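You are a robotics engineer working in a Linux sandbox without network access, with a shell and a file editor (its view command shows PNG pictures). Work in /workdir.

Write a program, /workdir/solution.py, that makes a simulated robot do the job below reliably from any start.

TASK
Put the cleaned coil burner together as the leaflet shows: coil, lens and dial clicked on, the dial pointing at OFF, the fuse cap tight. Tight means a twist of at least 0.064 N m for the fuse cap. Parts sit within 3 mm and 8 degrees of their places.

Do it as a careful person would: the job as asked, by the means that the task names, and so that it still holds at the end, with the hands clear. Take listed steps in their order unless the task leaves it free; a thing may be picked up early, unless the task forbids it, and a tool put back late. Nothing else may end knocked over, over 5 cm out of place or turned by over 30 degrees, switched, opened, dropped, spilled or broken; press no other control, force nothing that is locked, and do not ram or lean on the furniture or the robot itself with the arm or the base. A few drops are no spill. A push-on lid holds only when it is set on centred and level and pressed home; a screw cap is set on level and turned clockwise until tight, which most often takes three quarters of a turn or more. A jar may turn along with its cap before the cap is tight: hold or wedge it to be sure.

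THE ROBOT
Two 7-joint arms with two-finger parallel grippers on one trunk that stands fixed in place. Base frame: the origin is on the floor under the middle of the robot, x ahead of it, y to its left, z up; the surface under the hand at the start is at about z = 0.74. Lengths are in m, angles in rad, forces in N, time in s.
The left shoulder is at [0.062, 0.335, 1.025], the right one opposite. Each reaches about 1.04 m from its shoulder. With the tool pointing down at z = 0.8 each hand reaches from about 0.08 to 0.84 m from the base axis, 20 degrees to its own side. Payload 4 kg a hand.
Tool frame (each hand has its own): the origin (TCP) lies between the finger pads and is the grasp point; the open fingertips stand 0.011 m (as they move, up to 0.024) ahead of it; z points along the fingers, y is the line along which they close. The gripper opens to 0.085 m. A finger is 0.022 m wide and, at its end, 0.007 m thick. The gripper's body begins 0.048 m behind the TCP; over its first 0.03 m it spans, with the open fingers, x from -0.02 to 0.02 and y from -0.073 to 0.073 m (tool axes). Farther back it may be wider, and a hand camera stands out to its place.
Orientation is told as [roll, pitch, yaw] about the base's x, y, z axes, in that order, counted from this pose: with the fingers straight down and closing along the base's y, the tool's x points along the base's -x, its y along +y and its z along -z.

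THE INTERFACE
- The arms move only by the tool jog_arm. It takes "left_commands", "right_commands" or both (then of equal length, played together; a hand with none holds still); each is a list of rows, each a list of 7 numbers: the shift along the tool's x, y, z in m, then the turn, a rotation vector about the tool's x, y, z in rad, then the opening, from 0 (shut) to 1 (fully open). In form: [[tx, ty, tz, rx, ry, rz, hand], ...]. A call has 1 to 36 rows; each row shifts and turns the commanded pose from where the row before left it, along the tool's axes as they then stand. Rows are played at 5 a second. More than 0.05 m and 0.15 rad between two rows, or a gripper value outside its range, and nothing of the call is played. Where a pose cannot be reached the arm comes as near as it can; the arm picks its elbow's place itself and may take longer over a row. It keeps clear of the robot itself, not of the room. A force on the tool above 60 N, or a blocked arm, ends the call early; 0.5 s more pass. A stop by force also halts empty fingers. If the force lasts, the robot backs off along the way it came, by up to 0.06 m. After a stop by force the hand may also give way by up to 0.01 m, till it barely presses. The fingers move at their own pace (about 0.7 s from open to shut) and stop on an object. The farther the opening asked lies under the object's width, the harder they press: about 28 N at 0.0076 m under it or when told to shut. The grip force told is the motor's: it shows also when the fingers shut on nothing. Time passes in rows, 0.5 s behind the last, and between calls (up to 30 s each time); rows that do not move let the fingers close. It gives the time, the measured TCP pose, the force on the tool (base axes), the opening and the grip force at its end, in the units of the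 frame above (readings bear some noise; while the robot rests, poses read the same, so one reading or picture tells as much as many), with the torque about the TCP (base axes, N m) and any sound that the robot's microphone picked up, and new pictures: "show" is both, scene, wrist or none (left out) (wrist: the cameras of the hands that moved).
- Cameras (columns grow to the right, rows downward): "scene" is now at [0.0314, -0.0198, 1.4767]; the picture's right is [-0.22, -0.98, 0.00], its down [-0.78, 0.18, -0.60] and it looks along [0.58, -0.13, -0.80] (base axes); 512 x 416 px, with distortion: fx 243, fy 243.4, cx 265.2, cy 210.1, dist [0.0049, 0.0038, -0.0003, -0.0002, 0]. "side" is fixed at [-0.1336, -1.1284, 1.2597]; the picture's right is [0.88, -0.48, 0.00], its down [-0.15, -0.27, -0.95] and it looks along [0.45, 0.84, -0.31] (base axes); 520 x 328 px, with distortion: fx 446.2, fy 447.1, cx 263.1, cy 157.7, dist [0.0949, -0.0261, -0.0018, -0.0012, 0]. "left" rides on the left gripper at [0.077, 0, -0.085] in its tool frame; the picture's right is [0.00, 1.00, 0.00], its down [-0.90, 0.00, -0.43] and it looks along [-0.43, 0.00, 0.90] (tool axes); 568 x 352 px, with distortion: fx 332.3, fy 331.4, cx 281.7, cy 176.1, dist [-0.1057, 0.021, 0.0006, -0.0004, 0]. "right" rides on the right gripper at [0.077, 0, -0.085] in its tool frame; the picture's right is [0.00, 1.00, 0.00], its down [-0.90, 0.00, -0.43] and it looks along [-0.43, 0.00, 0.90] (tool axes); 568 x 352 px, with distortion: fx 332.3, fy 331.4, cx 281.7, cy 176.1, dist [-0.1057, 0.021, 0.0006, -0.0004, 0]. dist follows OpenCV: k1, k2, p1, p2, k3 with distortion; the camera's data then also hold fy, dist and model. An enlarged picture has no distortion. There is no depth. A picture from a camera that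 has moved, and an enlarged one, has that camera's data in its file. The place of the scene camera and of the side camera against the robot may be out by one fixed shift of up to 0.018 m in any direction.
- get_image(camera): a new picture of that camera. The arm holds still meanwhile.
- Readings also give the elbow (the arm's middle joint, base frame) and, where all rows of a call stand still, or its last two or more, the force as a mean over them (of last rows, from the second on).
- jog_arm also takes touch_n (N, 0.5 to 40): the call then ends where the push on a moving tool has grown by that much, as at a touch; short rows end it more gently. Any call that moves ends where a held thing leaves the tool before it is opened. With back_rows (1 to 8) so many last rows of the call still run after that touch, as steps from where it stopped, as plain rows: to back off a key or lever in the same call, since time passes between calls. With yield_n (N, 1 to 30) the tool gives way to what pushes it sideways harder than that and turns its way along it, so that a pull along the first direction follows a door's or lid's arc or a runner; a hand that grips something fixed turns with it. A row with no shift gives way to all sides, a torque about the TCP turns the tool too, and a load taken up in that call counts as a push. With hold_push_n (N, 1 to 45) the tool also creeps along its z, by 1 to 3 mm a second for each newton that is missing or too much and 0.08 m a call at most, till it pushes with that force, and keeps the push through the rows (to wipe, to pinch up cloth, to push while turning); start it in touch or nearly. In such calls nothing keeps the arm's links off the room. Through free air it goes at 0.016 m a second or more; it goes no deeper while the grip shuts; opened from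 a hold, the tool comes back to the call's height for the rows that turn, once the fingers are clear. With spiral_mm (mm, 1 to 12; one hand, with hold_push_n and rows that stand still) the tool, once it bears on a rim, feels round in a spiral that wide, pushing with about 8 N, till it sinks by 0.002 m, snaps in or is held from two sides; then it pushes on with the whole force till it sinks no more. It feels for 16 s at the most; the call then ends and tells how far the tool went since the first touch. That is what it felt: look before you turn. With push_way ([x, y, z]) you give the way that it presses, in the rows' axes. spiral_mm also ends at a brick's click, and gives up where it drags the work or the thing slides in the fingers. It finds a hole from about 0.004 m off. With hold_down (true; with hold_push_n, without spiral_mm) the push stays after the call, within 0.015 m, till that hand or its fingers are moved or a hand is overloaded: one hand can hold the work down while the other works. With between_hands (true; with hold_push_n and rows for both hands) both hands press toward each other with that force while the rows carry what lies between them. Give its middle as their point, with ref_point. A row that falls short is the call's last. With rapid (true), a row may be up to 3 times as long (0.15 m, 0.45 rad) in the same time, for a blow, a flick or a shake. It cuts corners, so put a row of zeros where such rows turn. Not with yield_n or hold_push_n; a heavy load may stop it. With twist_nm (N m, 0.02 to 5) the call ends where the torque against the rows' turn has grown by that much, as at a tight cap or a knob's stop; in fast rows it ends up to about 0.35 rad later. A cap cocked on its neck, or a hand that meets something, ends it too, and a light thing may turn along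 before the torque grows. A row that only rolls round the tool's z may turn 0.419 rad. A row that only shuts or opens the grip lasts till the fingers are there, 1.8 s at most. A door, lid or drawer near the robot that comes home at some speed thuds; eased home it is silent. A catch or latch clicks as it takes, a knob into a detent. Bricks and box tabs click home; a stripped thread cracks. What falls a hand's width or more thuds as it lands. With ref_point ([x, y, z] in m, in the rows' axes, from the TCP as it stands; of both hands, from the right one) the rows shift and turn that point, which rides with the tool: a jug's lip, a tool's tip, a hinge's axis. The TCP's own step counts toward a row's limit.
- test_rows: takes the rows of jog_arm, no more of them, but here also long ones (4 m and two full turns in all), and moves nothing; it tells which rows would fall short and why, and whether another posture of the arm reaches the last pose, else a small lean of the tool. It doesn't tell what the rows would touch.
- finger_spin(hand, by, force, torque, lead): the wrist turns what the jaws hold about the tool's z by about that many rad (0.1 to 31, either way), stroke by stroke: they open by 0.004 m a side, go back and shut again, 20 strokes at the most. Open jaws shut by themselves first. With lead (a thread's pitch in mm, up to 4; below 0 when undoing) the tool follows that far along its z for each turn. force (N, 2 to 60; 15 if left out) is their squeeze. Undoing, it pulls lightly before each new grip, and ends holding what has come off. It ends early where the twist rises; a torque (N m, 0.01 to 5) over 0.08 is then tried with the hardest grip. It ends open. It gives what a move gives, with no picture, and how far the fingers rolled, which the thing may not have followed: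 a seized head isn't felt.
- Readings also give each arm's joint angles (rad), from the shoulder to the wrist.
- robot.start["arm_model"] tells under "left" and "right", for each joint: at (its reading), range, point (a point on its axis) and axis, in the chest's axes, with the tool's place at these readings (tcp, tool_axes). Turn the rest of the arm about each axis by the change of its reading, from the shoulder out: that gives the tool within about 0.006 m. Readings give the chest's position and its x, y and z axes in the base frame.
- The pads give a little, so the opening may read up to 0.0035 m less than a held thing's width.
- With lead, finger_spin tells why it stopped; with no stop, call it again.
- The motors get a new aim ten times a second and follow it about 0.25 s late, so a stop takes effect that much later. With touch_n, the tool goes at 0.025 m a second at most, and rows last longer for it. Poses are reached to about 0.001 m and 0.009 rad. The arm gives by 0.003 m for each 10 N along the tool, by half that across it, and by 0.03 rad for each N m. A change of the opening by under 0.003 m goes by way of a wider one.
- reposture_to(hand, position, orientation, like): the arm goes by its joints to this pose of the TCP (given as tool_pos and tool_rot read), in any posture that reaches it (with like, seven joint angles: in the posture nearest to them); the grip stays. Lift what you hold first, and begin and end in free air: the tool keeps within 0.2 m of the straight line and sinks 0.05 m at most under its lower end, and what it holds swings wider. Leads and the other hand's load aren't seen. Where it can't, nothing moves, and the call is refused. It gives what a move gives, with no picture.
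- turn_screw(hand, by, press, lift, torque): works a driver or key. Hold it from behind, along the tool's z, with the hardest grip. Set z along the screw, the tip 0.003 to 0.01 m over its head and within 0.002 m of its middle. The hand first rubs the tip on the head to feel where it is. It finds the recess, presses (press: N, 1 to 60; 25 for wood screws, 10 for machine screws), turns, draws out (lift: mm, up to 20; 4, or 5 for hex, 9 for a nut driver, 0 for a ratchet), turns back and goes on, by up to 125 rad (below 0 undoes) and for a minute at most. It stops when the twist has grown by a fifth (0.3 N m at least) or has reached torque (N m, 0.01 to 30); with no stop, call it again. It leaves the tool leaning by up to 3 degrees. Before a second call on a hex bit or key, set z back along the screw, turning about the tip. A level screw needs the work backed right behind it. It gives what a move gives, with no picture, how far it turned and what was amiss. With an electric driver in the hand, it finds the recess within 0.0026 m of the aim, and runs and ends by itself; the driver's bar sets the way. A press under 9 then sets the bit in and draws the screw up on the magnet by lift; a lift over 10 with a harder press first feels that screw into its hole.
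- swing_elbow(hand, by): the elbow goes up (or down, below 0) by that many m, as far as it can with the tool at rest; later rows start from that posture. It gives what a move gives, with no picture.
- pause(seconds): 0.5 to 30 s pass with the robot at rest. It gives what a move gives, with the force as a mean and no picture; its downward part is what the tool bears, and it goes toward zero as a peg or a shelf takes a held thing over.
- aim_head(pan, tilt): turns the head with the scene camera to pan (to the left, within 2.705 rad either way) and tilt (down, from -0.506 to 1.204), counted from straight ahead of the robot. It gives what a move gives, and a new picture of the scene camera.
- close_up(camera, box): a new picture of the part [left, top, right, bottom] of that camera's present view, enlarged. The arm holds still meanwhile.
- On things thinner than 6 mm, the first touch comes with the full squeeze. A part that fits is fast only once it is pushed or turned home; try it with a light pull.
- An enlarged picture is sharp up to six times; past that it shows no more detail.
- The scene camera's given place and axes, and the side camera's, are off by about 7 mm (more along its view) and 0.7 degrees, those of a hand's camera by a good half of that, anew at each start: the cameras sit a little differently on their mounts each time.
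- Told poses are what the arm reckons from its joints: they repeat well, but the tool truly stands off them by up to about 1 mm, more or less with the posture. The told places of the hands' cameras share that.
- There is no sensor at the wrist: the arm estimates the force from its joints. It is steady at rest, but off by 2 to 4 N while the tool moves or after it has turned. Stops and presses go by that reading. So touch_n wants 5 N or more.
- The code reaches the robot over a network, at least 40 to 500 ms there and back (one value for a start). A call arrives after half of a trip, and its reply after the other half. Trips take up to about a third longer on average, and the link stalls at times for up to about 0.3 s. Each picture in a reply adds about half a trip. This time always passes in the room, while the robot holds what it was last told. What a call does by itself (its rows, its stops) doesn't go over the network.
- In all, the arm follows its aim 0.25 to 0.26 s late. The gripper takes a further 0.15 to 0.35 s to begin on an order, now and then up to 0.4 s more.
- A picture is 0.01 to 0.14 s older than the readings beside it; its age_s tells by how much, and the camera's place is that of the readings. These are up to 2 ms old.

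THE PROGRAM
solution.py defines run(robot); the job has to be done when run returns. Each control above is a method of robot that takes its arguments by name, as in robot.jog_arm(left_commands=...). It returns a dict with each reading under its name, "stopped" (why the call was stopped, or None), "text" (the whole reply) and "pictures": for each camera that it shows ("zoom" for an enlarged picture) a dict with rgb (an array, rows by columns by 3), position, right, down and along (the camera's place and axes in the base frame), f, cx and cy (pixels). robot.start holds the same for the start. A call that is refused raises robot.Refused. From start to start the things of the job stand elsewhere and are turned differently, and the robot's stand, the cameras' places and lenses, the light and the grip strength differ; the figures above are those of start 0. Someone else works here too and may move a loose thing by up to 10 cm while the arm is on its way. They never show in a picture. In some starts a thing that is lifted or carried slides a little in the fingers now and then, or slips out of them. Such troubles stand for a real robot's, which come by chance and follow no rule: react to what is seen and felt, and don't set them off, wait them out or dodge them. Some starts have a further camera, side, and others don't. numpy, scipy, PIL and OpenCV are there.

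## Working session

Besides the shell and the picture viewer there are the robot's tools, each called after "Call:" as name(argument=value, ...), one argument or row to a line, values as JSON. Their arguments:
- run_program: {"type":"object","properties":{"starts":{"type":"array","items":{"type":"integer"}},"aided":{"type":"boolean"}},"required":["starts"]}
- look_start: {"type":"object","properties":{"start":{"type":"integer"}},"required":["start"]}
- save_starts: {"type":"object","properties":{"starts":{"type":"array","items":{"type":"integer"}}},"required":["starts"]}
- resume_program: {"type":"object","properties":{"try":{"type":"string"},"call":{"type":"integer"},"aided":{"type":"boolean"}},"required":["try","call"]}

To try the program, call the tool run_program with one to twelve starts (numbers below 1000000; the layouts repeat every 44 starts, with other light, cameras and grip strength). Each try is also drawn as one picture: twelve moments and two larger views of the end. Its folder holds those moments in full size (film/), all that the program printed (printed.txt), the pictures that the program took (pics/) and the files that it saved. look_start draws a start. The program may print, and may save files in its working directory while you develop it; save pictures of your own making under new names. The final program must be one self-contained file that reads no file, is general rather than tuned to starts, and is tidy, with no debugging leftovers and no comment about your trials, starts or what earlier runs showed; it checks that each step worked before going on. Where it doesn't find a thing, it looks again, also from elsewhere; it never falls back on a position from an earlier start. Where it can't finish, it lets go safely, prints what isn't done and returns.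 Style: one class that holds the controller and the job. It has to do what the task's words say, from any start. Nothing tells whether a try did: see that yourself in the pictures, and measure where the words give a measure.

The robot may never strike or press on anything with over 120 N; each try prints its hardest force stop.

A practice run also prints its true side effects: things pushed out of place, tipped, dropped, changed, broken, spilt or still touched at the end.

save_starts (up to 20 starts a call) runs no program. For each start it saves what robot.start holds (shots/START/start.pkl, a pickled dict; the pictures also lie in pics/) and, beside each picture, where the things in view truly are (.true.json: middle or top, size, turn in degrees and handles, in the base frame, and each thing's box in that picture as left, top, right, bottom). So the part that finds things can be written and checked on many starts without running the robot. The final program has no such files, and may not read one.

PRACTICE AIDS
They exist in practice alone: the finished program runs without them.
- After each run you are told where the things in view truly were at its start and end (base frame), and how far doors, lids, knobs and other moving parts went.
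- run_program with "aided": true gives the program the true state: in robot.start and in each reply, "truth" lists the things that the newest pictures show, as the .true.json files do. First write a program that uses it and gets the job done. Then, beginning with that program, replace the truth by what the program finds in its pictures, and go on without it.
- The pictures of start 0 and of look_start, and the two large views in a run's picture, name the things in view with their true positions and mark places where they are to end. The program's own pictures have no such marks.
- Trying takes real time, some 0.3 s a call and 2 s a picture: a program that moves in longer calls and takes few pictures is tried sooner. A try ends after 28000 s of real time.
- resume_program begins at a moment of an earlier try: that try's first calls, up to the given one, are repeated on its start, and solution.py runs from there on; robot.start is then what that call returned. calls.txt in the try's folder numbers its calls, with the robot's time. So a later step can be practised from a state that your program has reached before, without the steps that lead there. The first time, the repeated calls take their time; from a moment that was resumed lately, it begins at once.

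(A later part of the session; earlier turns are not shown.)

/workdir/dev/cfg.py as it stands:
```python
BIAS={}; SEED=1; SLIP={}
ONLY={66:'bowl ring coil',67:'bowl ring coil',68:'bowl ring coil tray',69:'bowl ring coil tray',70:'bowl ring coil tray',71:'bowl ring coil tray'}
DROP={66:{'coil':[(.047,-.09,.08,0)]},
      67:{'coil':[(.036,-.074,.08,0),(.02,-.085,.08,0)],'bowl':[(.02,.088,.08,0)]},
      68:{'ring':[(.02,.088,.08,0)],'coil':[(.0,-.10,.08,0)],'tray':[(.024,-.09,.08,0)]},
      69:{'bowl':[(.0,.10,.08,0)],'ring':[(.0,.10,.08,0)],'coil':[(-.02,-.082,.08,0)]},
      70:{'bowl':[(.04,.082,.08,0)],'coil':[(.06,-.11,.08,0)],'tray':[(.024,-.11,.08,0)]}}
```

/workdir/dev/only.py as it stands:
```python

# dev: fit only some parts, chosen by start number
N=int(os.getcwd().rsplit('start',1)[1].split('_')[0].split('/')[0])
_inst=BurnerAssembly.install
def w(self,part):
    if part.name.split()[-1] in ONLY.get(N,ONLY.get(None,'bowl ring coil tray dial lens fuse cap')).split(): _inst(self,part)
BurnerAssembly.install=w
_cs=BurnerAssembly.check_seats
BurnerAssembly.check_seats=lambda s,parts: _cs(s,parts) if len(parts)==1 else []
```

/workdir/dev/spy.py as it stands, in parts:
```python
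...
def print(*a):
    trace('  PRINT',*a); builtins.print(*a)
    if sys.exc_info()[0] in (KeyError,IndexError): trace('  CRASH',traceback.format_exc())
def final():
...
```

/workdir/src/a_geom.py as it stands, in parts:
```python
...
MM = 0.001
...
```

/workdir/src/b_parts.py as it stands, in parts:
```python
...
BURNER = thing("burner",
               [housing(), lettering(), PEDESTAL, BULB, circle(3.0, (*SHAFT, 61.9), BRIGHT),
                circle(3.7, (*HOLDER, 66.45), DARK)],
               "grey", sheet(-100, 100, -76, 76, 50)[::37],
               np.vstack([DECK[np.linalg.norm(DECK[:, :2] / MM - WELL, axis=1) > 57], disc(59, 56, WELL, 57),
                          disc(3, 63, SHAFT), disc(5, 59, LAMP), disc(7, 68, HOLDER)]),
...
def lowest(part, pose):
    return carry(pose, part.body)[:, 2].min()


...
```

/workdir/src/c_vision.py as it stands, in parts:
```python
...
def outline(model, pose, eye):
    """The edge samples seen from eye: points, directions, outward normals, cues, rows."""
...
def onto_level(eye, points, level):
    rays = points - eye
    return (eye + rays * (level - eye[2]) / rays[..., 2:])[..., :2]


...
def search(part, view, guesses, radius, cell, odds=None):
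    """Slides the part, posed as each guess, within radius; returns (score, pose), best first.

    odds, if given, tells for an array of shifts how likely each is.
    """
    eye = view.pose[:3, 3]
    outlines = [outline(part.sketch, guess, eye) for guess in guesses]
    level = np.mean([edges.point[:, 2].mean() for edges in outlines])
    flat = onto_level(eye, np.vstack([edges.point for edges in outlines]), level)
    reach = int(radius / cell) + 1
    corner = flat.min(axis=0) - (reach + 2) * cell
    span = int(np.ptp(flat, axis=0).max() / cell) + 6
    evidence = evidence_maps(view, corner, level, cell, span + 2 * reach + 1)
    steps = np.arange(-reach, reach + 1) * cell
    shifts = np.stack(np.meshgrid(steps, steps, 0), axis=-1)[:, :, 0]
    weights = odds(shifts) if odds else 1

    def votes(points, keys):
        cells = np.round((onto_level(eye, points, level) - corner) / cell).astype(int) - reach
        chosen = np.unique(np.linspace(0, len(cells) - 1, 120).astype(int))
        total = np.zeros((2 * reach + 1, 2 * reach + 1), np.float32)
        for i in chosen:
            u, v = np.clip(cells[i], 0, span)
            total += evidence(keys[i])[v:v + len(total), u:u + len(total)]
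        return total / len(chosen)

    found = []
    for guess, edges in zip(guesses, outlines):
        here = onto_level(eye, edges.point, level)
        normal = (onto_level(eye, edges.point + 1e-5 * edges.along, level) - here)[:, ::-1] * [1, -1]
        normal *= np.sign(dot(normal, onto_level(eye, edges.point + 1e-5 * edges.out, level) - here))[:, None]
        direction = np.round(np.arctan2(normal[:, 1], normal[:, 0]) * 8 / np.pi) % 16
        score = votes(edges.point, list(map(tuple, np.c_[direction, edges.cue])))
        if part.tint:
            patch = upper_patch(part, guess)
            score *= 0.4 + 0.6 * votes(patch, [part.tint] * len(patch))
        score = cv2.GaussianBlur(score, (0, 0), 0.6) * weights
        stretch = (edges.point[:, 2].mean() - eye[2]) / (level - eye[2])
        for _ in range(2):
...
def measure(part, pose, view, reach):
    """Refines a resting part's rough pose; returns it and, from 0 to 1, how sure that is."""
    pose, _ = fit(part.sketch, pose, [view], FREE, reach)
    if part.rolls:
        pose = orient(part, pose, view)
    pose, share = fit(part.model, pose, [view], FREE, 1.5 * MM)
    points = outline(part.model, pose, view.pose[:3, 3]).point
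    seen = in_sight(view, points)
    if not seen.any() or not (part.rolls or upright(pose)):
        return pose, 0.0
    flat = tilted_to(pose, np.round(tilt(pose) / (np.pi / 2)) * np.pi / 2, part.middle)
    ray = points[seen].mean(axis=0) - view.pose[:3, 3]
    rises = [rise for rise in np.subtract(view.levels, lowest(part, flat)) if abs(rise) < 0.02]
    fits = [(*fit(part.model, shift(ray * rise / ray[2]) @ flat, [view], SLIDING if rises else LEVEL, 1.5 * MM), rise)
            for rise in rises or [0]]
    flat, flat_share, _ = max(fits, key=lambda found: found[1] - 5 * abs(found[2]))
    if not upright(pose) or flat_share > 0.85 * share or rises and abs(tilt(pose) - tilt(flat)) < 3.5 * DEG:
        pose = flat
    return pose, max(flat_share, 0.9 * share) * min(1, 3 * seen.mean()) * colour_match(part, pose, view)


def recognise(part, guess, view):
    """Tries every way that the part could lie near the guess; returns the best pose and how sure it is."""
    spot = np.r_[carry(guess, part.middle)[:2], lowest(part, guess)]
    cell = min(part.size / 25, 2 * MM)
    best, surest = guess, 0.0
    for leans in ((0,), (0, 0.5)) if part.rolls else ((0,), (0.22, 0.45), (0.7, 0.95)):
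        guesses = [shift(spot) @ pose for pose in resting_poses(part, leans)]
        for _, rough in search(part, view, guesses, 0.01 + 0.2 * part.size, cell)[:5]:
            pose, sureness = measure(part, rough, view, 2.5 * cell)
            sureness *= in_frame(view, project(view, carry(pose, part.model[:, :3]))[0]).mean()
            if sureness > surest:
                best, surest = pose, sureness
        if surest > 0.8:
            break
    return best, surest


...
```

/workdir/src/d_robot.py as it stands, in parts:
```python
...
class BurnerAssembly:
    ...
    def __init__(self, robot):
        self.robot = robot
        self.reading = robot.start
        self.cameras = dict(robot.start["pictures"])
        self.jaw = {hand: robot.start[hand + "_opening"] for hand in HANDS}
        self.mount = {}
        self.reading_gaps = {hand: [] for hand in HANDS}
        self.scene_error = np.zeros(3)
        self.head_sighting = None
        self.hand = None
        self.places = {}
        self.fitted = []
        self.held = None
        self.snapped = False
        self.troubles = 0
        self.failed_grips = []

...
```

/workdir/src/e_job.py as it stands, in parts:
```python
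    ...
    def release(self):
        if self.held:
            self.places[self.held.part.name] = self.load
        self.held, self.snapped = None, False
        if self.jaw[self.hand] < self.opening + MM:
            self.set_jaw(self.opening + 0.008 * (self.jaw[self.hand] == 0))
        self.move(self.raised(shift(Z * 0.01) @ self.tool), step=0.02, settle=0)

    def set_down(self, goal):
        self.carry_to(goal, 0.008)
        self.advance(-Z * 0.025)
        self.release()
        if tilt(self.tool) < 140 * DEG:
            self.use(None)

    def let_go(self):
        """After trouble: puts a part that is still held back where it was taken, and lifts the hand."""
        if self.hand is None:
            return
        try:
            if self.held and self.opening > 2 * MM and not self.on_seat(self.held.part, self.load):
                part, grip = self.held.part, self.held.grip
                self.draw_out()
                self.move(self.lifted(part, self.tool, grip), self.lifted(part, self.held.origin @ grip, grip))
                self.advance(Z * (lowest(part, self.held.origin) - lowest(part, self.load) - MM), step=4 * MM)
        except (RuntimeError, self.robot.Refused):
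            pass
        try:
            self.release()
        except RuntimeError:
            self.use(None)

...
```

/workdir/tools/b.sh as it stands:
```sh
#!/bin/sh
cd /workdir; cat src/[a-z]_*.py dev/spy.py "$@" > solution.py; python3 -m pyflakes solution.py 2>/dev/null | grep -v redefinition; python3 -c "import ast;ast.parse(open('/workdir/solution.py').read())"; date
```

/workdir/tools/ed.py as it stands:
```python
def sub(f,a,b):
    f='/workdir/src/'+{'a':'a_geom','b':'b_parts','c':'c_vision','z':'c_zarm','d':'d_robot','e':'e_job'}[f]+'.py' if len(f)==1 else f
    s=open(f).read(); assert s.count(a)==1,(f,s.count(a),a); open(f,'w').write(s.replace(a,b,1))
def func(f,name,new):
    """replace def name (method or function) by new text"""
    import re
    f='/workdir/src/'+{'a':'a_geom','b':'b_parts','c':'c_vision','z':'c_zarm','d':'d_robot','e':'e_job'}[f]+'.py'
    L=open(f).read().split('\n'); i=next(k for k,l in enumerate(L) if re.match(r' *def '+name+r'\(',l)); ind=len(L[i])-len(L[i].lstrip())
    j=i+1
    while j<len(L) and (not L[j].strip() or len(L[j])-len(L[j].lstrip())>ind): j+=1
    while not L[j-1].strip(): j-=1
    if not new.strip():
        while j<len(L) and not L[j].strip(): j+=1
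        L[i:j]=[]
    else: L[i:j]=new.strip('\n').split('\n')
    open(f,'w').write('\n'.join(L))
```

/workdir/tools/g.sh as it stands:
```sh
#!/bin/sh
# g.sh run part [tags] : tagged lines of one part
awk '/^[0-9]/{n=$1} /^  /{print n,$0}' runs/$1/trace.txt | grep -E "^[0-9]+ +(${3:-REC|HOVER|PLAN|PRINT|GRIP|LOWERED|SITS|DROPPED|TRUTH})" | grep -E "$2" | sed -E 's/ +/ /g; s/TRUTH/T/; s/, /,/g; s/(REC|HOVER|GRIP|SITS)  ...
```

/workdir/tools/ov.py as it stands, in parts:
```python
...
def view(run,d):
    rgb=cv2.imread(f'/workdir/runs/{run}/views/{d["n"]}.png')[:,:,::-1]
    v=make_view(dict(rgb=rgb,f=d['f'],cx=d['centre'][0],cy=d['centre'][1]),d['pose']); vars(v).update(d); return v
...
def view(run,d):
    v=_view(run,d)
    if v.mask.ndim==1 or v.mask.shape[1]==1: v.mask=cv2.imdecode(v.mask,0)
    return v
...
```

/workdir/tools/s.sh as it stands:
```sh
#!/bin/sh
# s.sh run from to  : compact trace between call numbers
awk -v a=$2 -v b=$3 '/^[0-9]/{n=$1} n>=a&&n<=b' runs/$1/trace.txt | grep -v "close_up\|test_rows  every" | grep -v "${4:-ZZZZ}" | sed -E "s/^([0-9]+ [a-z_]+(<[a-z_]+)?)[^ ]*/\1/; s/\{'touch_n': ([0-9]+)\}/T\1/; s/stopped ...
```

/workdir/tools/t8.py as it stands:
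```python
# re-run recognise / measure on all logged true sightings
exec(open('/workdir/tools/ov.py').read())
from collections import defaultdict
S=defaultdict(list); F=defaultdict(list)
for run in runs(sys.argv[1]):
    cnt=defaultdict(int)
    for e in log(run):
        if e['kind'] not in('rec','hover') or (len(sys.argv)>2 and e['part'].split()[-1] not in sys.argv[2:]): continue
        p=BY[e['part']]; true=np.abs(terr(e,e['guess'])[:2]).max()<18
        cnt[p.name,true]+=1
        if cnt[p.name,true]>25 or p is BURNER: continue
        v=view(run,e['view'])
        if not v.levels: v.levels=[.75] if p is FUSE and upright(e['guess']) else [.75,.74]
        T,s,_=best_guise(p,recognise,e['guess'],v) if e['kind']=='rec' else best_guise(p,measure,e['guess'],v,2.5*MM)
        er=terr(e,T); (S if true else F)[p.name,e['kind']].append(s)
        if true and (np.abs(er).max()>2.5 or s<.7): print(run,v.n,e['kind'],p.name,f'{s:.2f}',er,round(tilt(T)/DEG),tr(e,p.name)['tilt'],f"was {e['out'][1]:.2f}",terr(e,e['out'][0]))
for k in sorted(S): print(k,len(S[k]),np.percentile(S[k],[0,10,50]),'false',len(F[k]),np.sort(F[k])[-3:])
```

```bash
cd /workdir && cat > /tmp/e4.py <<'EOF'
exec(open('/workdir/tools/ed.py').read())
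sub('c','''    rises = [rise for rise in np.subtract(view.levels, lowest(part, flat)) if abs(rise) < 0.02]''','''    doubt = 0.02 if part.size < 0.03 else 5 * MM
    rises = [rise for rise in np.subtract(view.levels, lowest(part, flat)) if abs(rise) < doubt]''')
sub('c','''    for leans in ((0,), (0, 0.5)) if part.rolls else ((0,), (0.22, 0.45), (0.7, 0.95)):''','''    askew = [] if part is BURNER else [(0, 0.5)] if part.size < 0.03 else [(0.22, 0.45), (0.7, 0.95)]
    for leans in [(0,)] + askew:''')
sub('c','''    outlines = [outline(part.sketch, guess, eye) for guess in guesses]
    level = np.mean([edges.point[:, 2].mean() for edges in outlines])
    flat = onto_level(eye, np.vstack([edges.point for edges in outlines]), level)
''','''    outlines = [outline(part.sketch, guess, eye) for guess in guesses]
    points = np.vstack([edges.point for edges in outlines])
    if len(points) == 0:
        return []
    level = points[:, 2].mean()
    flat = onto_level(eye, points, level)
''')
sub('c','''    for guess, edges in zip(guesses, outlines):
        here =''','''    for guess, edges in zip(guesses, outlines):
        if len(edges.point) < 12:
            continue
        here =''')
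sub('c','''    def votes(points, keys):
        cells = np.round((onto_level(eye, points, level)''','''    def votes(voters, keys):
        cells = np.round((onto_level(eye, voters, level)''')
EOF
python3 /tmp/e4.py; grep -n "except" src/*.py; OMP_NUM_THREADS=1 python3 tools/t8.py '026*' bowl;  (OMP_NUM_THREADS=1 python3 tools/t8.py '022_start2[0-2]' | tail -30)
```

```text
src/d_robot.py:80:        except self.robot.Refused:
src/e_job.py:226:        except (RuntimeError, self.robot.Refused):
src/e_job.py:230:        except RuntimeError:
src/e_job.py:414:            except (RuntimeError, self.robot.Refused) as trouble:
src/e_job.py:430:        except (LookupError, RuntimeError, self.robot.Refused) as trouble:
src/e_job.py:434:        except (RuntimeError, self.robot.Refused) as trouble:
026_start67 81 hover drip bowl 0.28 [ -2.61   6.08 -10.29] 0 0 was 0.28 [ -2.61   6.08 -10.29]
('drip bowl', 'hover') 2 [0.28 0.35 0.6 ] false 0 []
('drip bowl', 'rec') 3 [0.96 0.96 0.98] false 0 []
022_start22 130 hover crumb tray 0.69 [ 0.78 -0.32 -0.56] 0 0 was 0.69 [ 0.78 -0.32 -0.56]
('crumb tray', 'hover') 4 [0.69 0.75 0.9 ] false 0 []
('crumb tray', 'rec') 4 [0.76 0.79 0.92] false 0 []
('drip bowl', 'hover') 3 [0.94 0.94 0.95] false 0 []
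('drip bowl', 'rec') 3 [0.95 0.96 1.  ] false 0 []
('fuse', 'hover') 3 [0.89 0.89 0.89] false 0 []
('fuse', 'rec') 3 [0.84 0.84 0.87] false 0 []
('fuse cap', 'hover') 3 [1. 1. 1.] false 0 []
('fuse cap', 'rec') 3 [0.98 0.99 1.  ] false 0 []
('heat dial', 'hover') 3 [0.84 0.85 0.88] false 0 []
('heat dial', 'rec') 3 [0.84 0.84 0.86] false 0 []
('heating coil', 'hover') 3 [0.9  0.9  0.92] false 0 []
('heating coil', 'rec') 3 [0.9  0.91 0.93] false 0 []
('lamp lens', 'hover') 6 [0.87 0.94 1.  ] false 0 []
('lamp lens', 'rec') 6 [0.95 0.97 0.98] false 0 []
('trim ring', 'hover') 4 [0.97 0.97 0.97] false 0 []
('trim ring', 'rec') 4 [0.97 0.97 0.98] false 0 []
```

```bash
cd /workdir && cat > /tmp/e5.py <<'EOF'
exec(open('/workdir/tools/ed.py').read())
sub('d','''        self.robot = robot
''','''        self.robot = robot
        self.mishaps = (RuntimeError, ValueError, cv2.error, robot.Refused)
''')
sub('e','''        except (RuntimeError, self.robot.Refused):
            pass
        try:
            self.release()
        except RuntimeError:''','''        try:
            self.release()
        except self.mishaps:''')
sub('e','''        try:
            if self.held and self.opening > 2 * MM''','''        with suppress(*self.mishaps):
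            if self.held and self.opening > 2 * MM''')
sub('e','''            except (RuntimeError, self.robot.Refused) as trouble:''','''            except self.mishaps as trouble:''')
sub('e','''        except (LookupError, RuntimeError, self.robot.Refused) as trouble:''','''        except (LookupError, *self.mishaps) as trouble:''')
sub('e','''        except (RuntimeError, self.robot.Refused) as trouble:''','''        except self.mishaps as trouble:''')
EOF
python3 /tmp/e5.py; sed -i 's/in (KeyError,IndexError)/in (KeyError,IndexError,ValueError,cv2.error,np.linalg.LinAlgError)/' dev/spy.py; tools/b.sh dev/cfg.py dev/only.py dev/drop.py
```

```text
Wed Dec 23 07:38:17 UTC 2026
```

Call:
run_program(
  starts=[67,68],
  aided=true,
)

```text
start 67: the program ran to its end; ended at 361 s after 190 calls; force stops 0; side effects: none; picture: runs/027_start67/film.png
truly, at the start (base frame, m): drip bowl middle [0.339, 0.233, 0.759], turned -58.0 degrees; trim ring middle [0.521, 0.204, 0.755], turned -90.0 degrees; fuse middle [0.331, -0.131, 0.766], turned -90.0 degrees; crumb tray middle [0.412, -0.252, 0.762], turned 120.0 degrees; heating coil middle [0.562, -0.226, 0.76], turned 149.0 degrees; heat dial middle [0.328, 0.018, 0.76], turned 67.0 degrees; lamp lens middle [0.351, 0.104, 0.757], turned 92.0 degrees; fuse cap middle [0.267, -0.026, 0.753], turned -166.0 degrees; sesame tin middle [0.556, -0.36, 0.759], turned -82.0 degrees; white cruet middle [0.666, 0.219, 0.778], turned -50.0 degrees; yellow shaker middle [0.661, 0.289, 0.766], turned -90.0 degrees; coil burner middle [0.502, 0.004, 0.784], turned -90.0 degrees; starch packet middle [0.471, -0.403, 0.758], turned -85.0 degrees; green teacup middle [0.674, 0.139, 0.773], turned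 -90.0 degrees; mirin flask middle [0.391, -0.405, 0.756], turned -94.0 degrees; bamboo board middle [0.451, 0.004, 0.752], turned -90.0 degrees
truly, at the end (base frame, m): drip bowl middle [0.526, 0.004, 0.787], turned -57.0 degrees; trim ring middle [0.526, 0.005, 0.805], turned -113.0 degrees; fuse middle [0.331, -0.131, 0.766], turned -90.0 degrees; crumb tray middle [0.412, -0.252, 0.762], turned 119.0 degrees; heating coil middle [0.524, 0.003, 0.808], turned -90.0 degrees; heat dial middle [0.328, 0.018, 0.76], turned 67.0 degrees; lamp lens middle [0.351, 0.104, 0.757], turned 92.0 degrees; fuse cap middle [0.267, -0.026, 0.753], turned -166.0 degrees; mirin flask middle [0.391, -0.405, 0.756], turned -94.0 degrees; tamari flask middle [0.316, -0.405, 0.756], turned -87.0 degrees; starch packet middle [0.471, -0.403, 0.758], turned -85.0 degrees; dinner tray middle [0.394, 0.484, 0.749], turned -90.0 degrees; sesame tin middle [0.556, -0.36, 0.759], turned -82.0 degrees; ginger tin middle [0.561, -0.44, 0.76], turned -102.0 degrees; brown carton left bottom flap middle [0.336, -0.575, 0.748], turned to 0.0 degrees (shut 90.0, open 0.0); brown carton left wall middle [0.416, -0.575, 0.748], turned to 2.0 degrees (shut 90.0, open 0.0)
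truly, parts that move: brown carton left bottom flap turns from 90 (shut) to 0 (open) degrees: 0 at the start, 0 to 0 on the way, 0 at the end; brown carton left wall turns from 90 (shut) to 0 (open) degrees: 2 at the start, 2 to 2 on the way, 2 at the end
The drip bowl: dropped on purpose.
The heating coil: dropped on purpose.
The heating coil: dropped on purpose.
Not fitted: crumb tray, heat dial, lamp lens, fuse, fuse cap.

start 68: the program ran to its end; ended at 622 s after 311 calls; force stops 0; side effects: none; picture: runs/027_start68/film.png
truly, at the start (base frame, m): drip bowl middle [0.284, 0.317, 0.759], turned 132.0 degrees; trim ring middle [0.471, 0.304, 0.755], turned -90.0 degrees; fuse middle [0.281, -0.031, 0.766], turned -90.0 degrees; crumb tray middle [0.277, -0.166, 0.762], turned -100.0 degrees; heating coil middle [0.482, -0.072, 0.76], turned -42.0 degrees; heat dial middle [0.214, 0.151, 0.75], turned 98.0 degrees; lamp lens middle [0.287, 0.207, 0.757], turned 77.0 degrees; fuse cap middle [0.305, 0.013, 0.763], turned -146.0 degrees; coil burner middle [0.452, 0.104, 0.784], turned -90.0 degrees; yellow shaker middle [0.611, 0.389, 0.766], turned -90.0 degrees; white cruet middle [0.616, 0.319, 0.778], turned -50.0 degrees; bamboo board middle [0.401, 0.104, 0.752], turned -90.0 degrees; blue napkin middle [0.544, 0.554, 0.761], its own corners [[0.491, 0.668, 0.741], [0.535, 0.564, 0.741], [0.585, 0.458, 0.741], [0.589, 0.61, 0.742]], 21% lying open; green teacup middle [0.624, 0.239, 0.773], turned -90.0 degrees; dinner tray middle [0.344, 0.584, 0.749], turned -90.0 degrees; sesame tin middle [0.506, -0.26, 0.759], turned -82.0 degrees
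truly, at the end (base frame, m): drip bowl middle [0.476, 0.116, 0.787], turned 109.0 degrees; trim ring middle [0.475, 0.116, 0.805], turned -109.0 degrees; crumb tray middle [0.475, 0.082, 0.773], turned -91.0 degrees; heating coil middle [0.474, 0.115, 0.808], turned -91.0 degrees; heat dial middle [0.214, 0.151, 0.75], turned 98.0 degrees; lamp lens middle [0.287, 0.207, 0.757], turned 77.0 degrees; fuse cap middle [0.305, 0.013, 0.763], turned -146.0 degrees; mirin flask middle [0.341, -0.305, 0.756], turned -94.0 degrees; starch packet middle [0.421, -0.303, 0.758], turned -85.0 degrees; brown carton left wall middle [0.366, -0.475, 0.748], turned to 2.0 degrees (shut 90.0, open 0.0); tamari flask middle [0.266, -0.305, 0.756], turned -87.0 degrees; brown carton left bottom flap middle [0.286, -0.475, 0.748], turned to 0.0 degrees (shut 90.0, open 0.0); brown carton left top flap middle [0.446, -0.475, 0.748], turned to 0.0 degrees (shut 90.0, open 0.0); ginger tin middle [0.511, -0.34, 0.76], turned -102.0 degrees; brown carton middle [0.366, -0.505, 0.742], turned -90.0 degrees; brown carton front bottom flap middle [0.282, -0.505, 0.742], turned to 0.0 degrees (shut 90.0, open 0.0)
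truly, parts that move: brown carton left wall turns from 90 (shut) to 0 (open) degrees: 2 at the start, 2 to 2 on the way, 2 at the end; brown carton left bottom flap turns from 90 (shut) to 0 (open) degrees: 0 at the start, 0 to 0 on the way, 0 at the end; brown carton left top flap turns from 90 (shut) to 0 (open) degrees: 0 at the start, 0 to 0 on the way, 0 at the end; brown carton front bottom flap turns from 90 (shut) to 0 (open) degrees: 0 at the start, 0 to 0 on the way, 0 at the end
The trim ring: dropped on purpose.
The heating coil: dropped on purpose.
The crumb tray: dropped on purpose.
The crumb tray: it would not go into its slot.
Not fitted: heat dial, lamp lens, fuse, fuse cap.
```

```bash
cd /workdir && for r in $(ls runs | tail -2); do echo $r; tools/g.sh $r '.' 'REC|HOVER|PLAN|PRINT|LOWERED|DROPPED|CRASH|FINAL' | grep -v 'REC burner' | cut -c1-140; done
```

```text
027_start67
43 REC bowl [339.5 232.5 750.7 h0.0 t0.0] 0.97 err(0.5 -0.5 1.2 t0)
53 PLAN bowl right cost 1.97 seat True yaw 0.00 tilt 0.00 yaw -0.39 tilt 0.00
57 HOVER bowl t0 0.95 err(0.0 -0.6 1.2 t0)
63 DROPPED bowl
63 PRINT The bowl: dropped on purpose.
75 REC bowl [522.9 93.9 792.9 h0.0 t38.9] 0.89 err(0.9 -0.2 1.3 t39)
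76 PLAN bowl left cost 0.25 seat True yaw 1.57 tilt 0.46 yaw 1.57 tilt 0.22
80 HOVER bowl t39 0.87 err(0.8 0.4 1.0 t39)
90 LOWERED bowl [24.3 -0.0 28.1 h90.0 t0.2] snap False
98 REC ring [521.8 203.7 750.6 h-0.0 t0.0] 0.98 err(0.8 -0.3 1.1 t0)
99 PLAN ring left cost 0.08 seat True yaw 1.57 tilt 0.00 yaw 1.18 tilt 0.00
103 HOVER ring t0 0.99 err(0.6 -0.1 1.1 t0)
114 LOWERED ring [24.1 -0.1 51.8 h67.4 t0.3] snap False
126 REC coil [561.7 -228.9 750.5 h-121.4 t0.0] 0.94 err(-1.0 0.2 0.0 t0 h-0)
127 PLAN coil right cost 0.12 seat True yaw 2.59 tilt 0.00 yaw -1.57 tilt 0.00
131 HOVER coil t0 0.97 err(-0.5 0.4 0.0 t0 h0)
137 DROPPED coil
137 PRINT The coil: dropped on purpose.
145 REC coil [550.2 -3.4 843.0 h2.7 t0.0] 0.40 err(2.0 87.3 70.5 t43 h109)
146 REC coil [544.9 -4.8 841.7 h154.0 t0.0] 0.32 err(1.9 89.2 69.2 t43 h-100)
147 REC coil [546.6 1.0 842.9 h77.0 t0.0] 0.30 err(2.2 91.3 70.4 t43 h-177)
148 REC coil [546.3 -89.0 773.9 h-118.5 t43.0] 0.74 err(-0.9 -0.3 0.8 t43 h-13)
149 PLAN coil right cost 1.22 seat True yaw 2.64 tilt 0.69 yaw -1.57 tilt 0.22
153 HOVER coil t43 0.76 err(-1.2 -0.6 0.5 t43 h-12)
159 DROPPED coil
159 PRINT The coil: dropped on purpose.
167 REC coil [518.8 -102.4 768.5 h-111.7 t36.3] 0.69 err(-1.2 0.2 0.9 t36 h-8)
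168 PLAN coil right cost 0.37 seat True yaw 2.76 tilt 0.63 yaw -1.57 tilt 0.00
172 HOVER coil t36 0.81 err(-0.8 0.2 0.8 t36 h-8)
181 LOWERED coil [24.3 0.3 48.5 h0.3 t0.2] snap True
190 PRINT Not fitted: tray,heat dial,lamp lens,fuse,fuse cap.
190 FINAL bowl(0.0 -0.0 0.5 t0) ring(0.0 -1.0 0.5 t0) coil(-0.3 -1.2 -0.2 t0 h0) tray(114.0 223.0 11.2 t0 h151) dial(97.0 -14.0 51.1 t0 h-15
027_start68
43 REC bowl [283.6 317.1 750.2 h-0.0 t0.0] 0.99 err(-0.4 0.1 0.7 t0)
44 PLAN bowl left cost 0.25 seat True yaw 2.75 tilt 0.22 yaw 2.35 tilt 0.22
48 HOVER bowl t0 0.92 err(0.3 0.1 0.7 t0)
57 LOWERED bowl [24.3 0.6 27.7 h134.9 t0.3] snap False
65 REC ring [470.6 304.0 749.9 h-0.0 t0.0] 0.98 err(-0.3 -0.0 0.4 t0)
75 PLAN ring right cost 2.38 seat True yaw -0.00 tilt 0.22 yaw -0.79 tilt 0.22
79 HOVER ring t0 0.94 err(-0.1 -0.0 0.4 t0)
85 DROPPED ring
85 PRINT The ring: dropped on purpose.
97 REC ring [466.7 220.9 782.1 h-0.1 t26.1] 0.89 err(-1.2 0.3 0.0 t26)
98 PLAN ring left cost 0.11 seat True yaw -1.57 tilt 0.46 yaw -1.96 tilt 0.00
102 HOVER ring t26 0.89 err(-0.2 0.5 -0.2 t26)
114 LOWERED ring [24.0 -0.6 51.7 h67.3 t0.3] snap False
126 REC coil [482.2 -69.5 749.9 h46.4 t0.0] 0.87 err(0.2 -0.7 -0.6 t0 h-1)
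127 PLAN coil right cost 0.17 seat True yaw -0.76 tilt 0.00 yaw -1.57 tilt 0.00
131 HOVER coil t0 0.84 err(1.1 -1.1 -0.6 t0 h-1)
138 DROPPED coil
138 PRINT The coil: dropped on purpose.
150 REC coil [452.6 9.9 776.6 h39.4 t41.8] 0.79 err(-0.7 -0.8 -0.4 t42 h-17)
151 PLAN coil left cost 1.05 seat True yaw 2.26 tilt 0.58 yaw 1.57 tilt 0.22
155 HOVER coil t42 0.79 err(0.4 -1.4 -0.6 t42 h-16)
164 LOWERED coil [24.5 0.1 48.0 h0.3 t0.0] snap True
176 REC tray [266.7 -221.8 749.8 h-10.0 t0.0] 0.91 err(-0.4 0.4 -0.2 t0 h0)
177 PLAN tray right cost 2.31 seat False yaw -1.74 tilt 0.22 yaw -1.57 tilt 0.22
181 HOVER tray t0 0.73 err(0.3 -0.3 -0.2 t0 h0)
188 DROPPED tray
188 PRINT The tray: dropped on purpose.
200 REC tray [461.8 -35.0 757.5 h-2.9 t38.2] 0.76 err(-0.9 -0.7 1.2 t38 h0)
205 PLAN tray right cost 0.56 seat True yaw -1.62 tilt 0.67 yaw -1.57 tilt 0.00
209 HOVER tray t35 0.60 err(-0.6 1.5 -2.6 t38 h1)
245 PRINT The tray: it would not go into its slot.
260 REC tray [473.3 -103.9 749.8 h-0.1 t0.0] 0.83 err(-0.6 0.1 -0.2 t0 h-0)
265 PLAN tray right cost 0.32 seat True yaw -1.57 tilt 0.00 yaw -1.58 tilt 0.00
271 HOVER tray t0 0.81 err(0.2 0.4 -0.2 t0 h-0)
311 PRINT Not fitted: dial,lamp lens,fuse,fuse cap.
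311 FINAL bowl(0.0 -0.4 0.5 t0) ring(1.0 -0.4 0.5 t0) coil(-0.3 -1.6 -0.2 t0 h0) tray(0.4 0.6 0.2 t0 h0) dial(161.0 -33.7 61.1 t0 h171) lens
```

```bash
cd /workdir && W=230 tools/s.sh 027_start68 208 246 | cut -c1-230
```

```text
208 sight_part<pick t444.6 r [460.6,-73.4,800.2] [-0.007,0.665,-1.623] F [-0.4,0.5,-1.8] o 0.0513 0.1  
  HOVER 209 crumb tray t35 0.60 err(-0.6 1.5 -2.6 t38 h1) 0.1s
210 align<pick t446.8 r [460.7,-70.4,795.7] [-0.007,0.665,-1.625] F [0.1,0.1,-2.3] o 0.0513 0.1  
211 advance<pick t449.3 r [460.6,-55.0,776.8] [-0.007,0.665,-1.625] F [1.1,0.0,-0.3] o 0.0513 0.0 T11 
212 set_jaw<pick t451.6 r [460.7,-55.3,776.9] [-0.009,0.665,-1.628] F [1.2,0.4,2.8] o 0.04 20.4  
   T crumb tray [0.476,-0.053,0.844] -91.0 1 [0.832,0.857]
213 carry_to<slide_in t454.9 r [475.4,-113.3,861.9] [0.0,-0.002,-1.573] F [2.7,0.2,-0.1] o 0.04 20.2  
  GRIP 214 crumb tray 0.64/0.76 [-0.0,0.1,-2.7,-0.5,3.6,14.3] err(0.4 -0.1 0.7 t1 h-0)
   T crumb tray [0.476,-0.053,0.776] -91.0 1 [0.763,0.788]
215 advance<carry_to t459.9 r [475.0,-113.4,793.5] [0.0,-0.002,-1.573] F [0.0,-2.2,1.1] o 0.04 20.3 T11 
216 level_tray<enter_slot t461.5 r [475.0,-113.4,793.2] [0.0,-0.004,-1.558] F [-0.9,-1.6,0.6] o 0.04 20.9  
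   T crumb tray [0.475,-0.053,0.762] -90.0 0 [0.75,0.774]
217 advance<level_tray t464.3 r [475.1,-113.2,779.2] [-0.004,-0.002,-1.558] F [-0.6,-0.7,-0.3] o 0.04 20.7 T11 ["r9 TOUCH"]
218 advance<level_tray t465.8 r [475.3,-113.2,779.1] [-0.004,0.0,-1.558] F [-2.7,-1.7,9.9] o 0.04 21.1 T11 
219 set_jaw<level_tray t467.7 r [475.3,-113.2,779.1] [-0.004,-0.002,-1.558] F [-0.2,-0.4,-0.7] o 0.0465 0.1  
220 align<level_tray t469.2 r [474.8,-113.9,776.5] [-0.002,0.003,-1.572] F [-0.4,-0.3,-0.8] o 0.0465 0.1  
221 align<level_tray t470.8 r [475.0,-114.0,782.0] [-0.002,0.005,-1.572] F [0.9,0.2,-1.0] o 0.0465 0.1  
222 set_jaw<level_tray t472.3 r [474.9,-114.1,781.9] [-0.002,0.005,-1.572] F [0.8,0.1,-0.7] o 0.04 21.1  
   T crumb tray [0.474,-0.053,0.776] -90.0 0 [0.763,0.788]
224 align<enter_slot t474.7 r [474.6,-114.2,795.6] [-0.002,0.003,-1.572] F [1.1,-0.8,-1.3] o 0.04 21.0  
   T crumb tray [0.474,-0.051,0.775] -90.0 0 [0.763,0.787]
225 enter_slot<slide_in t476.2 r [474.4,-112.5,795.2] [-0.002,0.003,-1.572] F [0.7,-0.7,-1.0] o 0.04 20.9  
   T crumb tray [0.475,-0.049,0.776] -90.0 0 [0.764,0.788]
226 enter_slot<slide_in t477.7 r [475.3,-110.1,796.4] [-0.002,0.003,-1.572] F [0.2,-1.7,-1.1] o 0.04 20.9  
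   T crumb tray [0.475,-0.047,0.776] -90.0 0 [0.764,0.788]
227 enter_slot<slide_in t479.3 r [475.4,-108.3,795.9] [-0.002,0.003,-1.572] F [0.4,-1.3,-0.8] o 0.04 20.3  
   T drip bowl [0.476,0.11,0.787] 108.0 0 [0.778,0.797]
   T trim ring [0.475,0.11,0.805] -110.0 0 [0.8,0.811]
   T crumb tray [0.474,-0.032,0.776] -90.0 1 [0.764,0.789]
   T heating coil [0.474,0.109,0.808] -92.0 0 [0.798,0.817]
   T coil burner [0.452,0.111,0.784] -92.0 0 [0.75,0.818]
229 advance<push_tray t482.1 r [474.2,-92.8,795.8] [0.004,0.005,-1.579] F [1.5,-0.5,-0.4] o 0.04 20.5 T11 
  PUSH 15 False slid [-0.11  6.51] 0.86 off 6.4 err(0.8 0.4 -0.1 t1 h-0)
   T crumb tray [0.474,-0.047,0.777] -89.0 0 [0.764,0.789]
231 level_tray<enter_slot t484.6 r [474.6,-108.2,795.9] [-0.005,0.003,-1.571] F [0.1,-0.1,-2.0] o 0.04 21.1  
   T crumb tray [0.474,-0.047,0.762] -89.0 0 [0.75,0.775]
232 advance<level_tray t487.5 r [474.4,-107.8,781.8] [-0.005,0.003,-1.571] F [-1.7,-0.7,1.9] o 0.04 20.9 T11 ["r9 TOUCH"]
233 advance<level_tray t489.1 r [474.6,-107.7,781.7] [-0.002,0.004,-1.571] F [-2.4,-1.3,7.8] o 0.04 20.8 T11 
234 set_jaw<level_tray t491.2 r [474.6,-107.8,781.8] [-0.005,0.004,-1.571] F [-0.7,0.4,-0.3] o 0.0465 0.1  
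235 set_jaw<level_tray t493.2 r [474.6,-107.8,781.8] [-0.004,0.004,-1.571] F [-0.7,0.7,-0.7] o 0.04 20.7  
   T crumb tray [0.474,-0.047,0.773] -90.0 0 [0.761,0.785]
237 align<enter_slot t495.7 r [474.6,-108.2,792.7] [-0.003,0.003,-1.58] F [0.1,0.6,-0.9] o 0.04 21.3  
   T crumb tray [0.475,-0.046,0.777] -90.0 0 [0.765,0.789]
238 align<enter_slot t497.2 r [474.3,-107.1,797.5] [-0.005,0.002,-1.588] F [0.5,1.2,-0.6] o 0.04 20.8  
239 align<enter_slot t498.7 r [475.5,-108.3,798.0] [-0.005,0.002,-1.588] F [0.5,1.3,-1.5] o 0.04 20.4  
   T crumb tray [0.474,-0.045,0.778] -90.0 0 [0.765,0.79]
240 enter_slot<slide_in t500.3 r [474.0,-105.9,797.8] [-0.005,0.002,-1.588] F [1.0,1.0,-2.0] o 0.04 20.5  
   T crumb tray [0.474,-0.043,0.777] -90.0 0 [0.765,0.789]
241 enter_slot<slide_in t501.8 r [473.7,-104.1,797.5] [-0.005,0.002,-1.588] F [1.4,1.6,-2.7] o 0.04 21.1  
   T crumb tray [0.474,-0.041,0.778] -90.0 0 [0.766,0.79]
242 enter_slot<slide_in t503.4 r [474.3,-101.5,798.1] [-0.005,0.002,-1.588] F [1.6,0.7,-2.3] o 0.04 20.6  
   T drip bowl [0.476,0.116,0.787] 109.0 0 [0.778,0.797]
   T trim ring [0.475,0.116,0.805] -109.0 0 [0.8,0.811]
   T crumb tray [0.476,-0.031,0.778] -91.0 0 [0.765,0.79]
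   T heating coil [0.474,0.115,0.808] -91.0 0 [0.798,0.817]
   T coil burner [0.452,0.116,0.784] -91.0 0 [0.75,0.818]
244 advance<push_tray t506.1 r [475.5,-92.1,797.4] [-0.005,0.002,-1.585] F [0.8,-8.5,2.7] o 0.04 21.1 T11 
  PUSH 15 False slid [0.04 5.43] 0.84 off 5.2 err(-0.3 0.1 -0.6 t0 h1)
  PRINT The crumb tray: it would not go into its slot.
   T crumb tray [0.475,-0.038,0.779] -90.0 1 [0.766,0.791]
246 advance<draw_out t508.7 r [474.3,-98.6,798.2] [-0.005,0.007,-1.581] F [0.7,1.9,-1.2] o 0.04 20.5 T11 
   T crumb tray [0.474,-0.046,0.842] -90.0 0 [0.83,0.854]
```

```bash
cd /workdir && for r in runs/01[6-9]_* runs/02*; do grep -E "PUSH 15 " $r/trace.txt | sed "s|^|$(basename $r)|" ; done | awk '{print $1,$4,$0}' | sed -E 's/ +/ /g' | cut -d' ' -f1,2,7- | cut -c1-110; grep -h FINAL runs/02[0-4]*/trace.txt | grep -o "tray([^)]*)" | tr '\n' ' '
```

```text
016_start11 ok True slid [ 0.02 -0. -0. ] 0.67 [24.7 -193.1 13.6 h0.0 t0.1] err(-0.1 -0.5 -0.3 t0 h-0)
016_start3 ok True slid [ 0.3 1.21 -0. ] 0.58 [23.3 -193.3 13.9 h-0.4 t0.1] err(-1.1 -0.3 -0.4 t0 h0)
016_start4 ok True slid [ 0.04 -0.01 -0. ] 0.58 [24.6 -192.4 14.9 h0.2 t0.2] err(-0.1 -1.3 -0.7 t0 h-0)
016_start6 ok True slid [-0.03 -0.03 0. ] 0.73 [23.9 -193.3 13.1 h-0.0 t0.1] err(1.0 0.2 0.3 t0 h-0)
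016_start8 ok True slid [ 0. 0.03 -0. ] 0.82 [23.4 -193.3 12.8 h-0.3 t0.3] err(-0.2 -0.2 0.2 t0 h-0)
019_start12 ok True slid [-0.15 -0.03 -0. ] 0.61 off 1.9 [23.1 -193.1 14.0 h0.0 t0.1] err(0.7 -0.2 -0.9 t0 h0)
019_start13 ok True slid [ 2.58 2.17 -0. ] 0.27 off 2.5 [25.0 -192.9 14.1 h0.2 t0.0] err(-0.1 0.1 -0.3 t0 h-0)
019_start9 ok True slid [0. 0.07 0. ] 0.49 off 4.0 [23.5 -193.0 13.7 h0.1 t0.1] err(-0.2 -0.2 -0.5 t0 h0)
020_start10 True slid [-0. 0.] 0.54 off 4.7 err(-0.4 -0.4 0.3 t0 h-0)
021_start14 True slid [-0.02 -0.05] 0.60 off 0.8 err(1.4 -0.5 1.1 t0 h-0)
021_start15 True slid [-0.01 0.09] 0.80 off 1.9 err(0.7 0.8 0.3 t0 h0)
021_start16 True slid [ 0. -0.02] 0.46 off 2.9 err(0.5 -0.4 -0.1 t0 h-0)
021_start17 True slid [0.01 0. ] 0.55 off 0.2 err(0.7 -0.1 -0.7 t0 h0)
021_start18 True slid [ 0. -0.01] 0.70 off 0.2 err(0.6 -0.7 -0.1 t0 h0)
021_start19 True slid [ 0.01 -0.02] 0.64 off 0.7 err(-0.7 -0.1 -0.1 t0 h0)
021_start47 True slid [0. 0.] 0.86 off 0.5 err(0.2 0.1 -1.0 t0 h0)
021_start55 True slid [-0.08 0. ] 0.63 off 0.1 err(0.4 -0.6 0.7 t0 h-0)
022_start20 True slid [ 0. -0.01] 0.78 off 0.2 err(-0.6 -0.4 0.5 t0 h-0)
022_start21 True slid [-0.03 -0. ] 0.50 off 0.1 err(-0.9 -1.2 0.6 t0 h0)
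022_start22 True slid [ 0.04 -0.02] 0.44 off 0.5 err(0.8 -0.5 -0.7 t0 h-0)
022_start23 True slid [-0. 0.07] 0.56 off 4.4 err(0.2 -0.1 0.8 t0 h0)
022_start24 True slid [-0. -0.] 0.47 off 0.5 err(0.3 -0.1 -0.1 t0 h0)
022_start25 None slid [25.44 8.62] 0.47 off 3.5 err(0.3 -0.4 -0.6 t0 h-1)
022_start25 None slid [0.36 0.07] 0.48 off 24.2 err(0.8 -1.5 -1.1 t0 h-1)
022_start25 None slid [-0.01 -0.02] 0.46 off 24.6 err(0.3 -1.5 -1.5 t0 h-0)
022_start25 None slid [-0.28 0. ] 0.48 off 24.3 err(0.0 -0.5 -0.2 t0 h-0)
022_start25 None slid [ 0.11 -0.03] 0.47 off 24.3 err(0.1 -0.2 -0.5 t0 h-0)
022_start25 None slid [-22.47 0.38] 0.27 off 23.9 err(0.4 -0.2 -1.0 t0 h-0)
022_start25 None slid [22.35 -0.37] 0.48 off 10.0 err(0.8 -0.5 -0.2 t0 h-0)
022_start25 None slid [0.44 0.14] 0.38 off 23.7 err(1.1 -0.8 -0.3 t0 h-0)
022_start25 None slid [-0.21 -0.1 ] 0.47 off 24.8 err(-0.3 -0.4 -1.2 t0 h-1)
022_start25 None slid [-0.11 0.01] 0.49 off 24.1 err(0.5 0.1 -0.8 t0 h-0)
022_start25 None slid [-0.07 0.02] 0.47 off 24.2 err(0.2 -0.3 -0.6 t0 h-1)
022_start26 True slid [-0. -0.02] 0.67 off 0.4 err(0.2 0.5 0.1 t0 h-0)
022_start27 True slid [0. 0.02] 0.61 off 2.1 err(-0.1 -0.4 -0.2 t0 h-0)
022_start28 True slid [0.28 1.25] 0.44 off 1.7 err(-0.6 -0.2 -0.8 t0 h-0)
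022_start29 True slid [ 0.01 -0.01] 0.47 off 0.8 err(-0.2 -0.6 0.1 t0 h0)
022_start30 True slid [-0.01 -0.05] 0.64 off 4.4 err(0.8 0.4 0.5 t0 h-0)
023_start25 True slid [-0.02 -0.01] 0.87 off 1.3 err(1.0 -1.1 -0.6 t0 h-0)
024_start64 True slid [-0.01 -0.01] 0.87 off 0.4 err(0.4 0.1 0.1 t0 h-0)
024_start65 True slid [ 0.01 -0. ] 0.84 off 0.8 err(0.0 0.3 -0.5 t0 h-0)
024_start68 True slid [-0.01 -0. ] 0.84 off 0.4 err(0.5 -0.0 -0.5 t0 h0)
024_start70 True slid [-0.01 0. ] 0.83 off 1.2 err(-0.2 -0.9 -0.8 t0 h0)
024_start72 True slid [0. 0.04] 0.88 off 2.7 err(-1.2 0.0 -1.2 t0 h-0)
024_start73 True slid [-0.01 -0. ] 0.83 off 1.8 err(0.7 0.7 0.4 t0 h-0)
027_start68 False slid [-0.11 6.51] 0.86 off 6.4 err(0.8 0.4 -0.1 t1 h-0)
027_start68 False slid [0.04 5.43] 0.84 off 5.2 err(-0.3 0.1 -0.6 t0 h1)
027_start68 True slid [-0.01 0. ] 0.84 off 0.2 err(0.0 0.2 -0.3 t0 h-0)
tray(1.0 0.0 0.2 t0 h0) tray(0.0 0.0 0.2 t0 h0) tray(0.0 0.0 0.2 t0 h0) tray(-1.0 -0.0 0.2 t0 h0) tray(0.0 -0.0 0.2 t0 h0) tray(1.0 0.0 0.2 t0 h0) tray(-1.0 1.0 0.2 t0 h0) tray(0.0 0.0 0.2 t0 h0) tray(0.0 -0.0 0.2 t0 h0) tray(0.0 0.0 0.2 t0 h0) tray(-1.0 -0.0 0.2 t0 h0) tray(-1.0 -0.0 0.2 t0 h0) tray(1.0 1.0 0.2 t0 h0) tray(0.0 0.0 0.2 t0 h0) tray(0.0 125.0 11.2 t0 h1) tray(-1.0 1.0 0.2 t0 h0) tray(0.0 0.0 0.2 t0 h0) tray(2.0 0.0 0.2 t0 h0) tray(2.0 0.0 0.2 t0 h0) tray(1.0 0.0 0.2 t0 h0) tray(2.0 0.0 0.2 t0 h0) tray(1.0 0.0 0.2 t0 h0) tray(-1.0 -0.0 0.2 t0 h0) tray(225.0 224.0 11.2 t0 h150) tray(114.0 223.0 11.2 t0 h150) tray(0.0 0.0 0.2 t0 h0) tray(-1.0 1.0 0.2 t0 h0) tray(1.0 1.0 0.2 t0 h0) tray(0.0 0.0 0.2 t0 h0) 
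```

```bash
cd /workdir && tools/g.sh 024_start64 'lens' | cut -c1-150
```

```text
283 REC lens [208.2 149.8 754.9 h-2.1 t180.0] 1.00 err(0.2 -0.2 0.7 t180)
288 PLAN lens right cost 3.17 seat False yaw 0.00 tilt 0.00 yaw -0.79 tilt 0.00
293 HOVER lens t180 1.00 err(0.4 -0.1 0.7 t180)
295 T lens [0.352,-0.067,0.835] 58.0 180 [0.828,0.843]
297 GRIP lens 0.17/0.20 [0.0,-0.0,-0.0,0.0,0.0,0.0] err(0.1 0.2 -0.5 t180)
297 PRINT The lens: it does not sit right in the fingers.
297 T lens [0.208,0.149,0.838] 103.0 180 [0.831,0.846]
298 T lens [0.208,0.15,0.748] 103.0 180 [0.74,0.755]
311 REC lens [208.2 150.1 754.7 h3.9 t180.0] 1.00 err(0.2 0.1 -0.5 t180)
316 PLAN lens right cost 3.17 seat False yaw 0.00 tilt 0.00 yaw -0.39 tilt 0.00
320 HOVER lens t180 1.00 err(0.9 0.2 -0.5 t180)
322 T lens [0.313,-0.105,0.836] 82.0 180 [0.829,0.844]
324 GRIP lens 0.41/0.43 [-0.0,-0.0,0.0,-0.0,-0.0,-0.0] err(0.8 -0.2 0.0 t180)
324 T lens [0.313,-0.105,0.766] 82.0 180 [0.758,0.773]
325 T lens [0.313,-0.104,0.758] 82.0 180 [0.75,0.765]
343 REC lens [314.0 -103.7 764.8 h0.2 t180.0] 1.00 err(1.0 0.3 0.5 t180)
344 PLAN lens right cost 1.76 seat False yaw -0.52 tilt 0.48 yaw -1.31 tilt 1.09
349 HOVER lens t180 1.00 err(0.5 -0.2 0.5 t180)
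351 T lens [0.463,-0.105,0.839] 15.0 90 [0.828,0.85]
353 GRIP lens 0.68/0.70 [-0.0,-0.0,0.0,0.0,0.0,0.0] err(1.0 0.0 -0.6 t90)
353 T lens [0.462,-0.105,0.766] 15.0 90 [0.756,0.777]
354 T lens [0.463,-0.105,0.759] 15.0 89 [0.748,0.77]
356 T lens [0.46,-0.106,0.759] 15.0 90 [0.747,0.77]
372 REC lens [458.9 -98.2 758.6 h15.1 t90.0] 0.84 err(0.8 0.8 -0.4 t90)
373 PLAN lens right cost 2.04 seat False yaw -1.31 tilt 0.00 yaw -1.31 tilt 0.00
377 HOVER lens t90 1.00 err(0.5 0.6 -0.5 t90)
378 PLAN lens right cost 1.72 seat False yaw -1.31 tilt 0.25 yaw -1.31 tilt 1.09
382 HOVER lens t90 1.00 err(0.2 0.5 -0.5 t90)
384 T lens [0.463,-0.106,0.839] -28.0 14 [0.829,0.849]
386 GRIP lens 0.61/0.65 [-0.0,0.0,0.0,0.0,0.0,-0.0] err(0.2 0.3 -1.5 t15)
386 T lens [0.463,-0.105,0.768] -28.0 15 [0.758,0.778]
387 T lens [0.462,-0.105,0.759] -28.0 14 [0.749,0.769]
389 T lens [0.463,-0.108,0.757] -29.0 0 [0.75,0.765]
405 REC lens [464.1 -107.6 750.1 h0.4 t0.0] 0.98 err(1.1 0.4 0.4 t0)
410 PLAN lens left cost 0.47 seat True yaw 0.40 tilt 0.00 yaw 0.79 tilt 0.00
414 HOVER lens t0 1.00 err(0.8 0.1 0.4 t0)
416 T lens [0.375,0.159,0.837] -6.0 0 [0.83,0.845]
418 GRIP lens 0.61/0.62 [-0.1,0.1,-0.2,-0.2,0.2,-0.0] err(1.1 0.3 0.5 t0)
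418 T lens [0.376,0.158,0.821] -6.0 0 [0.814,0.829]
422 GRIP lens 0.66/0.67 [-0.0,0.0,-0.0,-0.3,0.1,-0.0] err(0.1 0.6 -0.6 t0)
423 T lens [0.375,0.158,0.808] -6.0 0 [0.8,0.815]
424 LOWERED lens [-76.7 54.3 50.2 h44.8 t0.6] snap True
429 SITS lens True 1.00 [-0.0 -0.2 0.5 h-0.0 t0.0] seat err(0.3 -0.1 0.3 t0)
```

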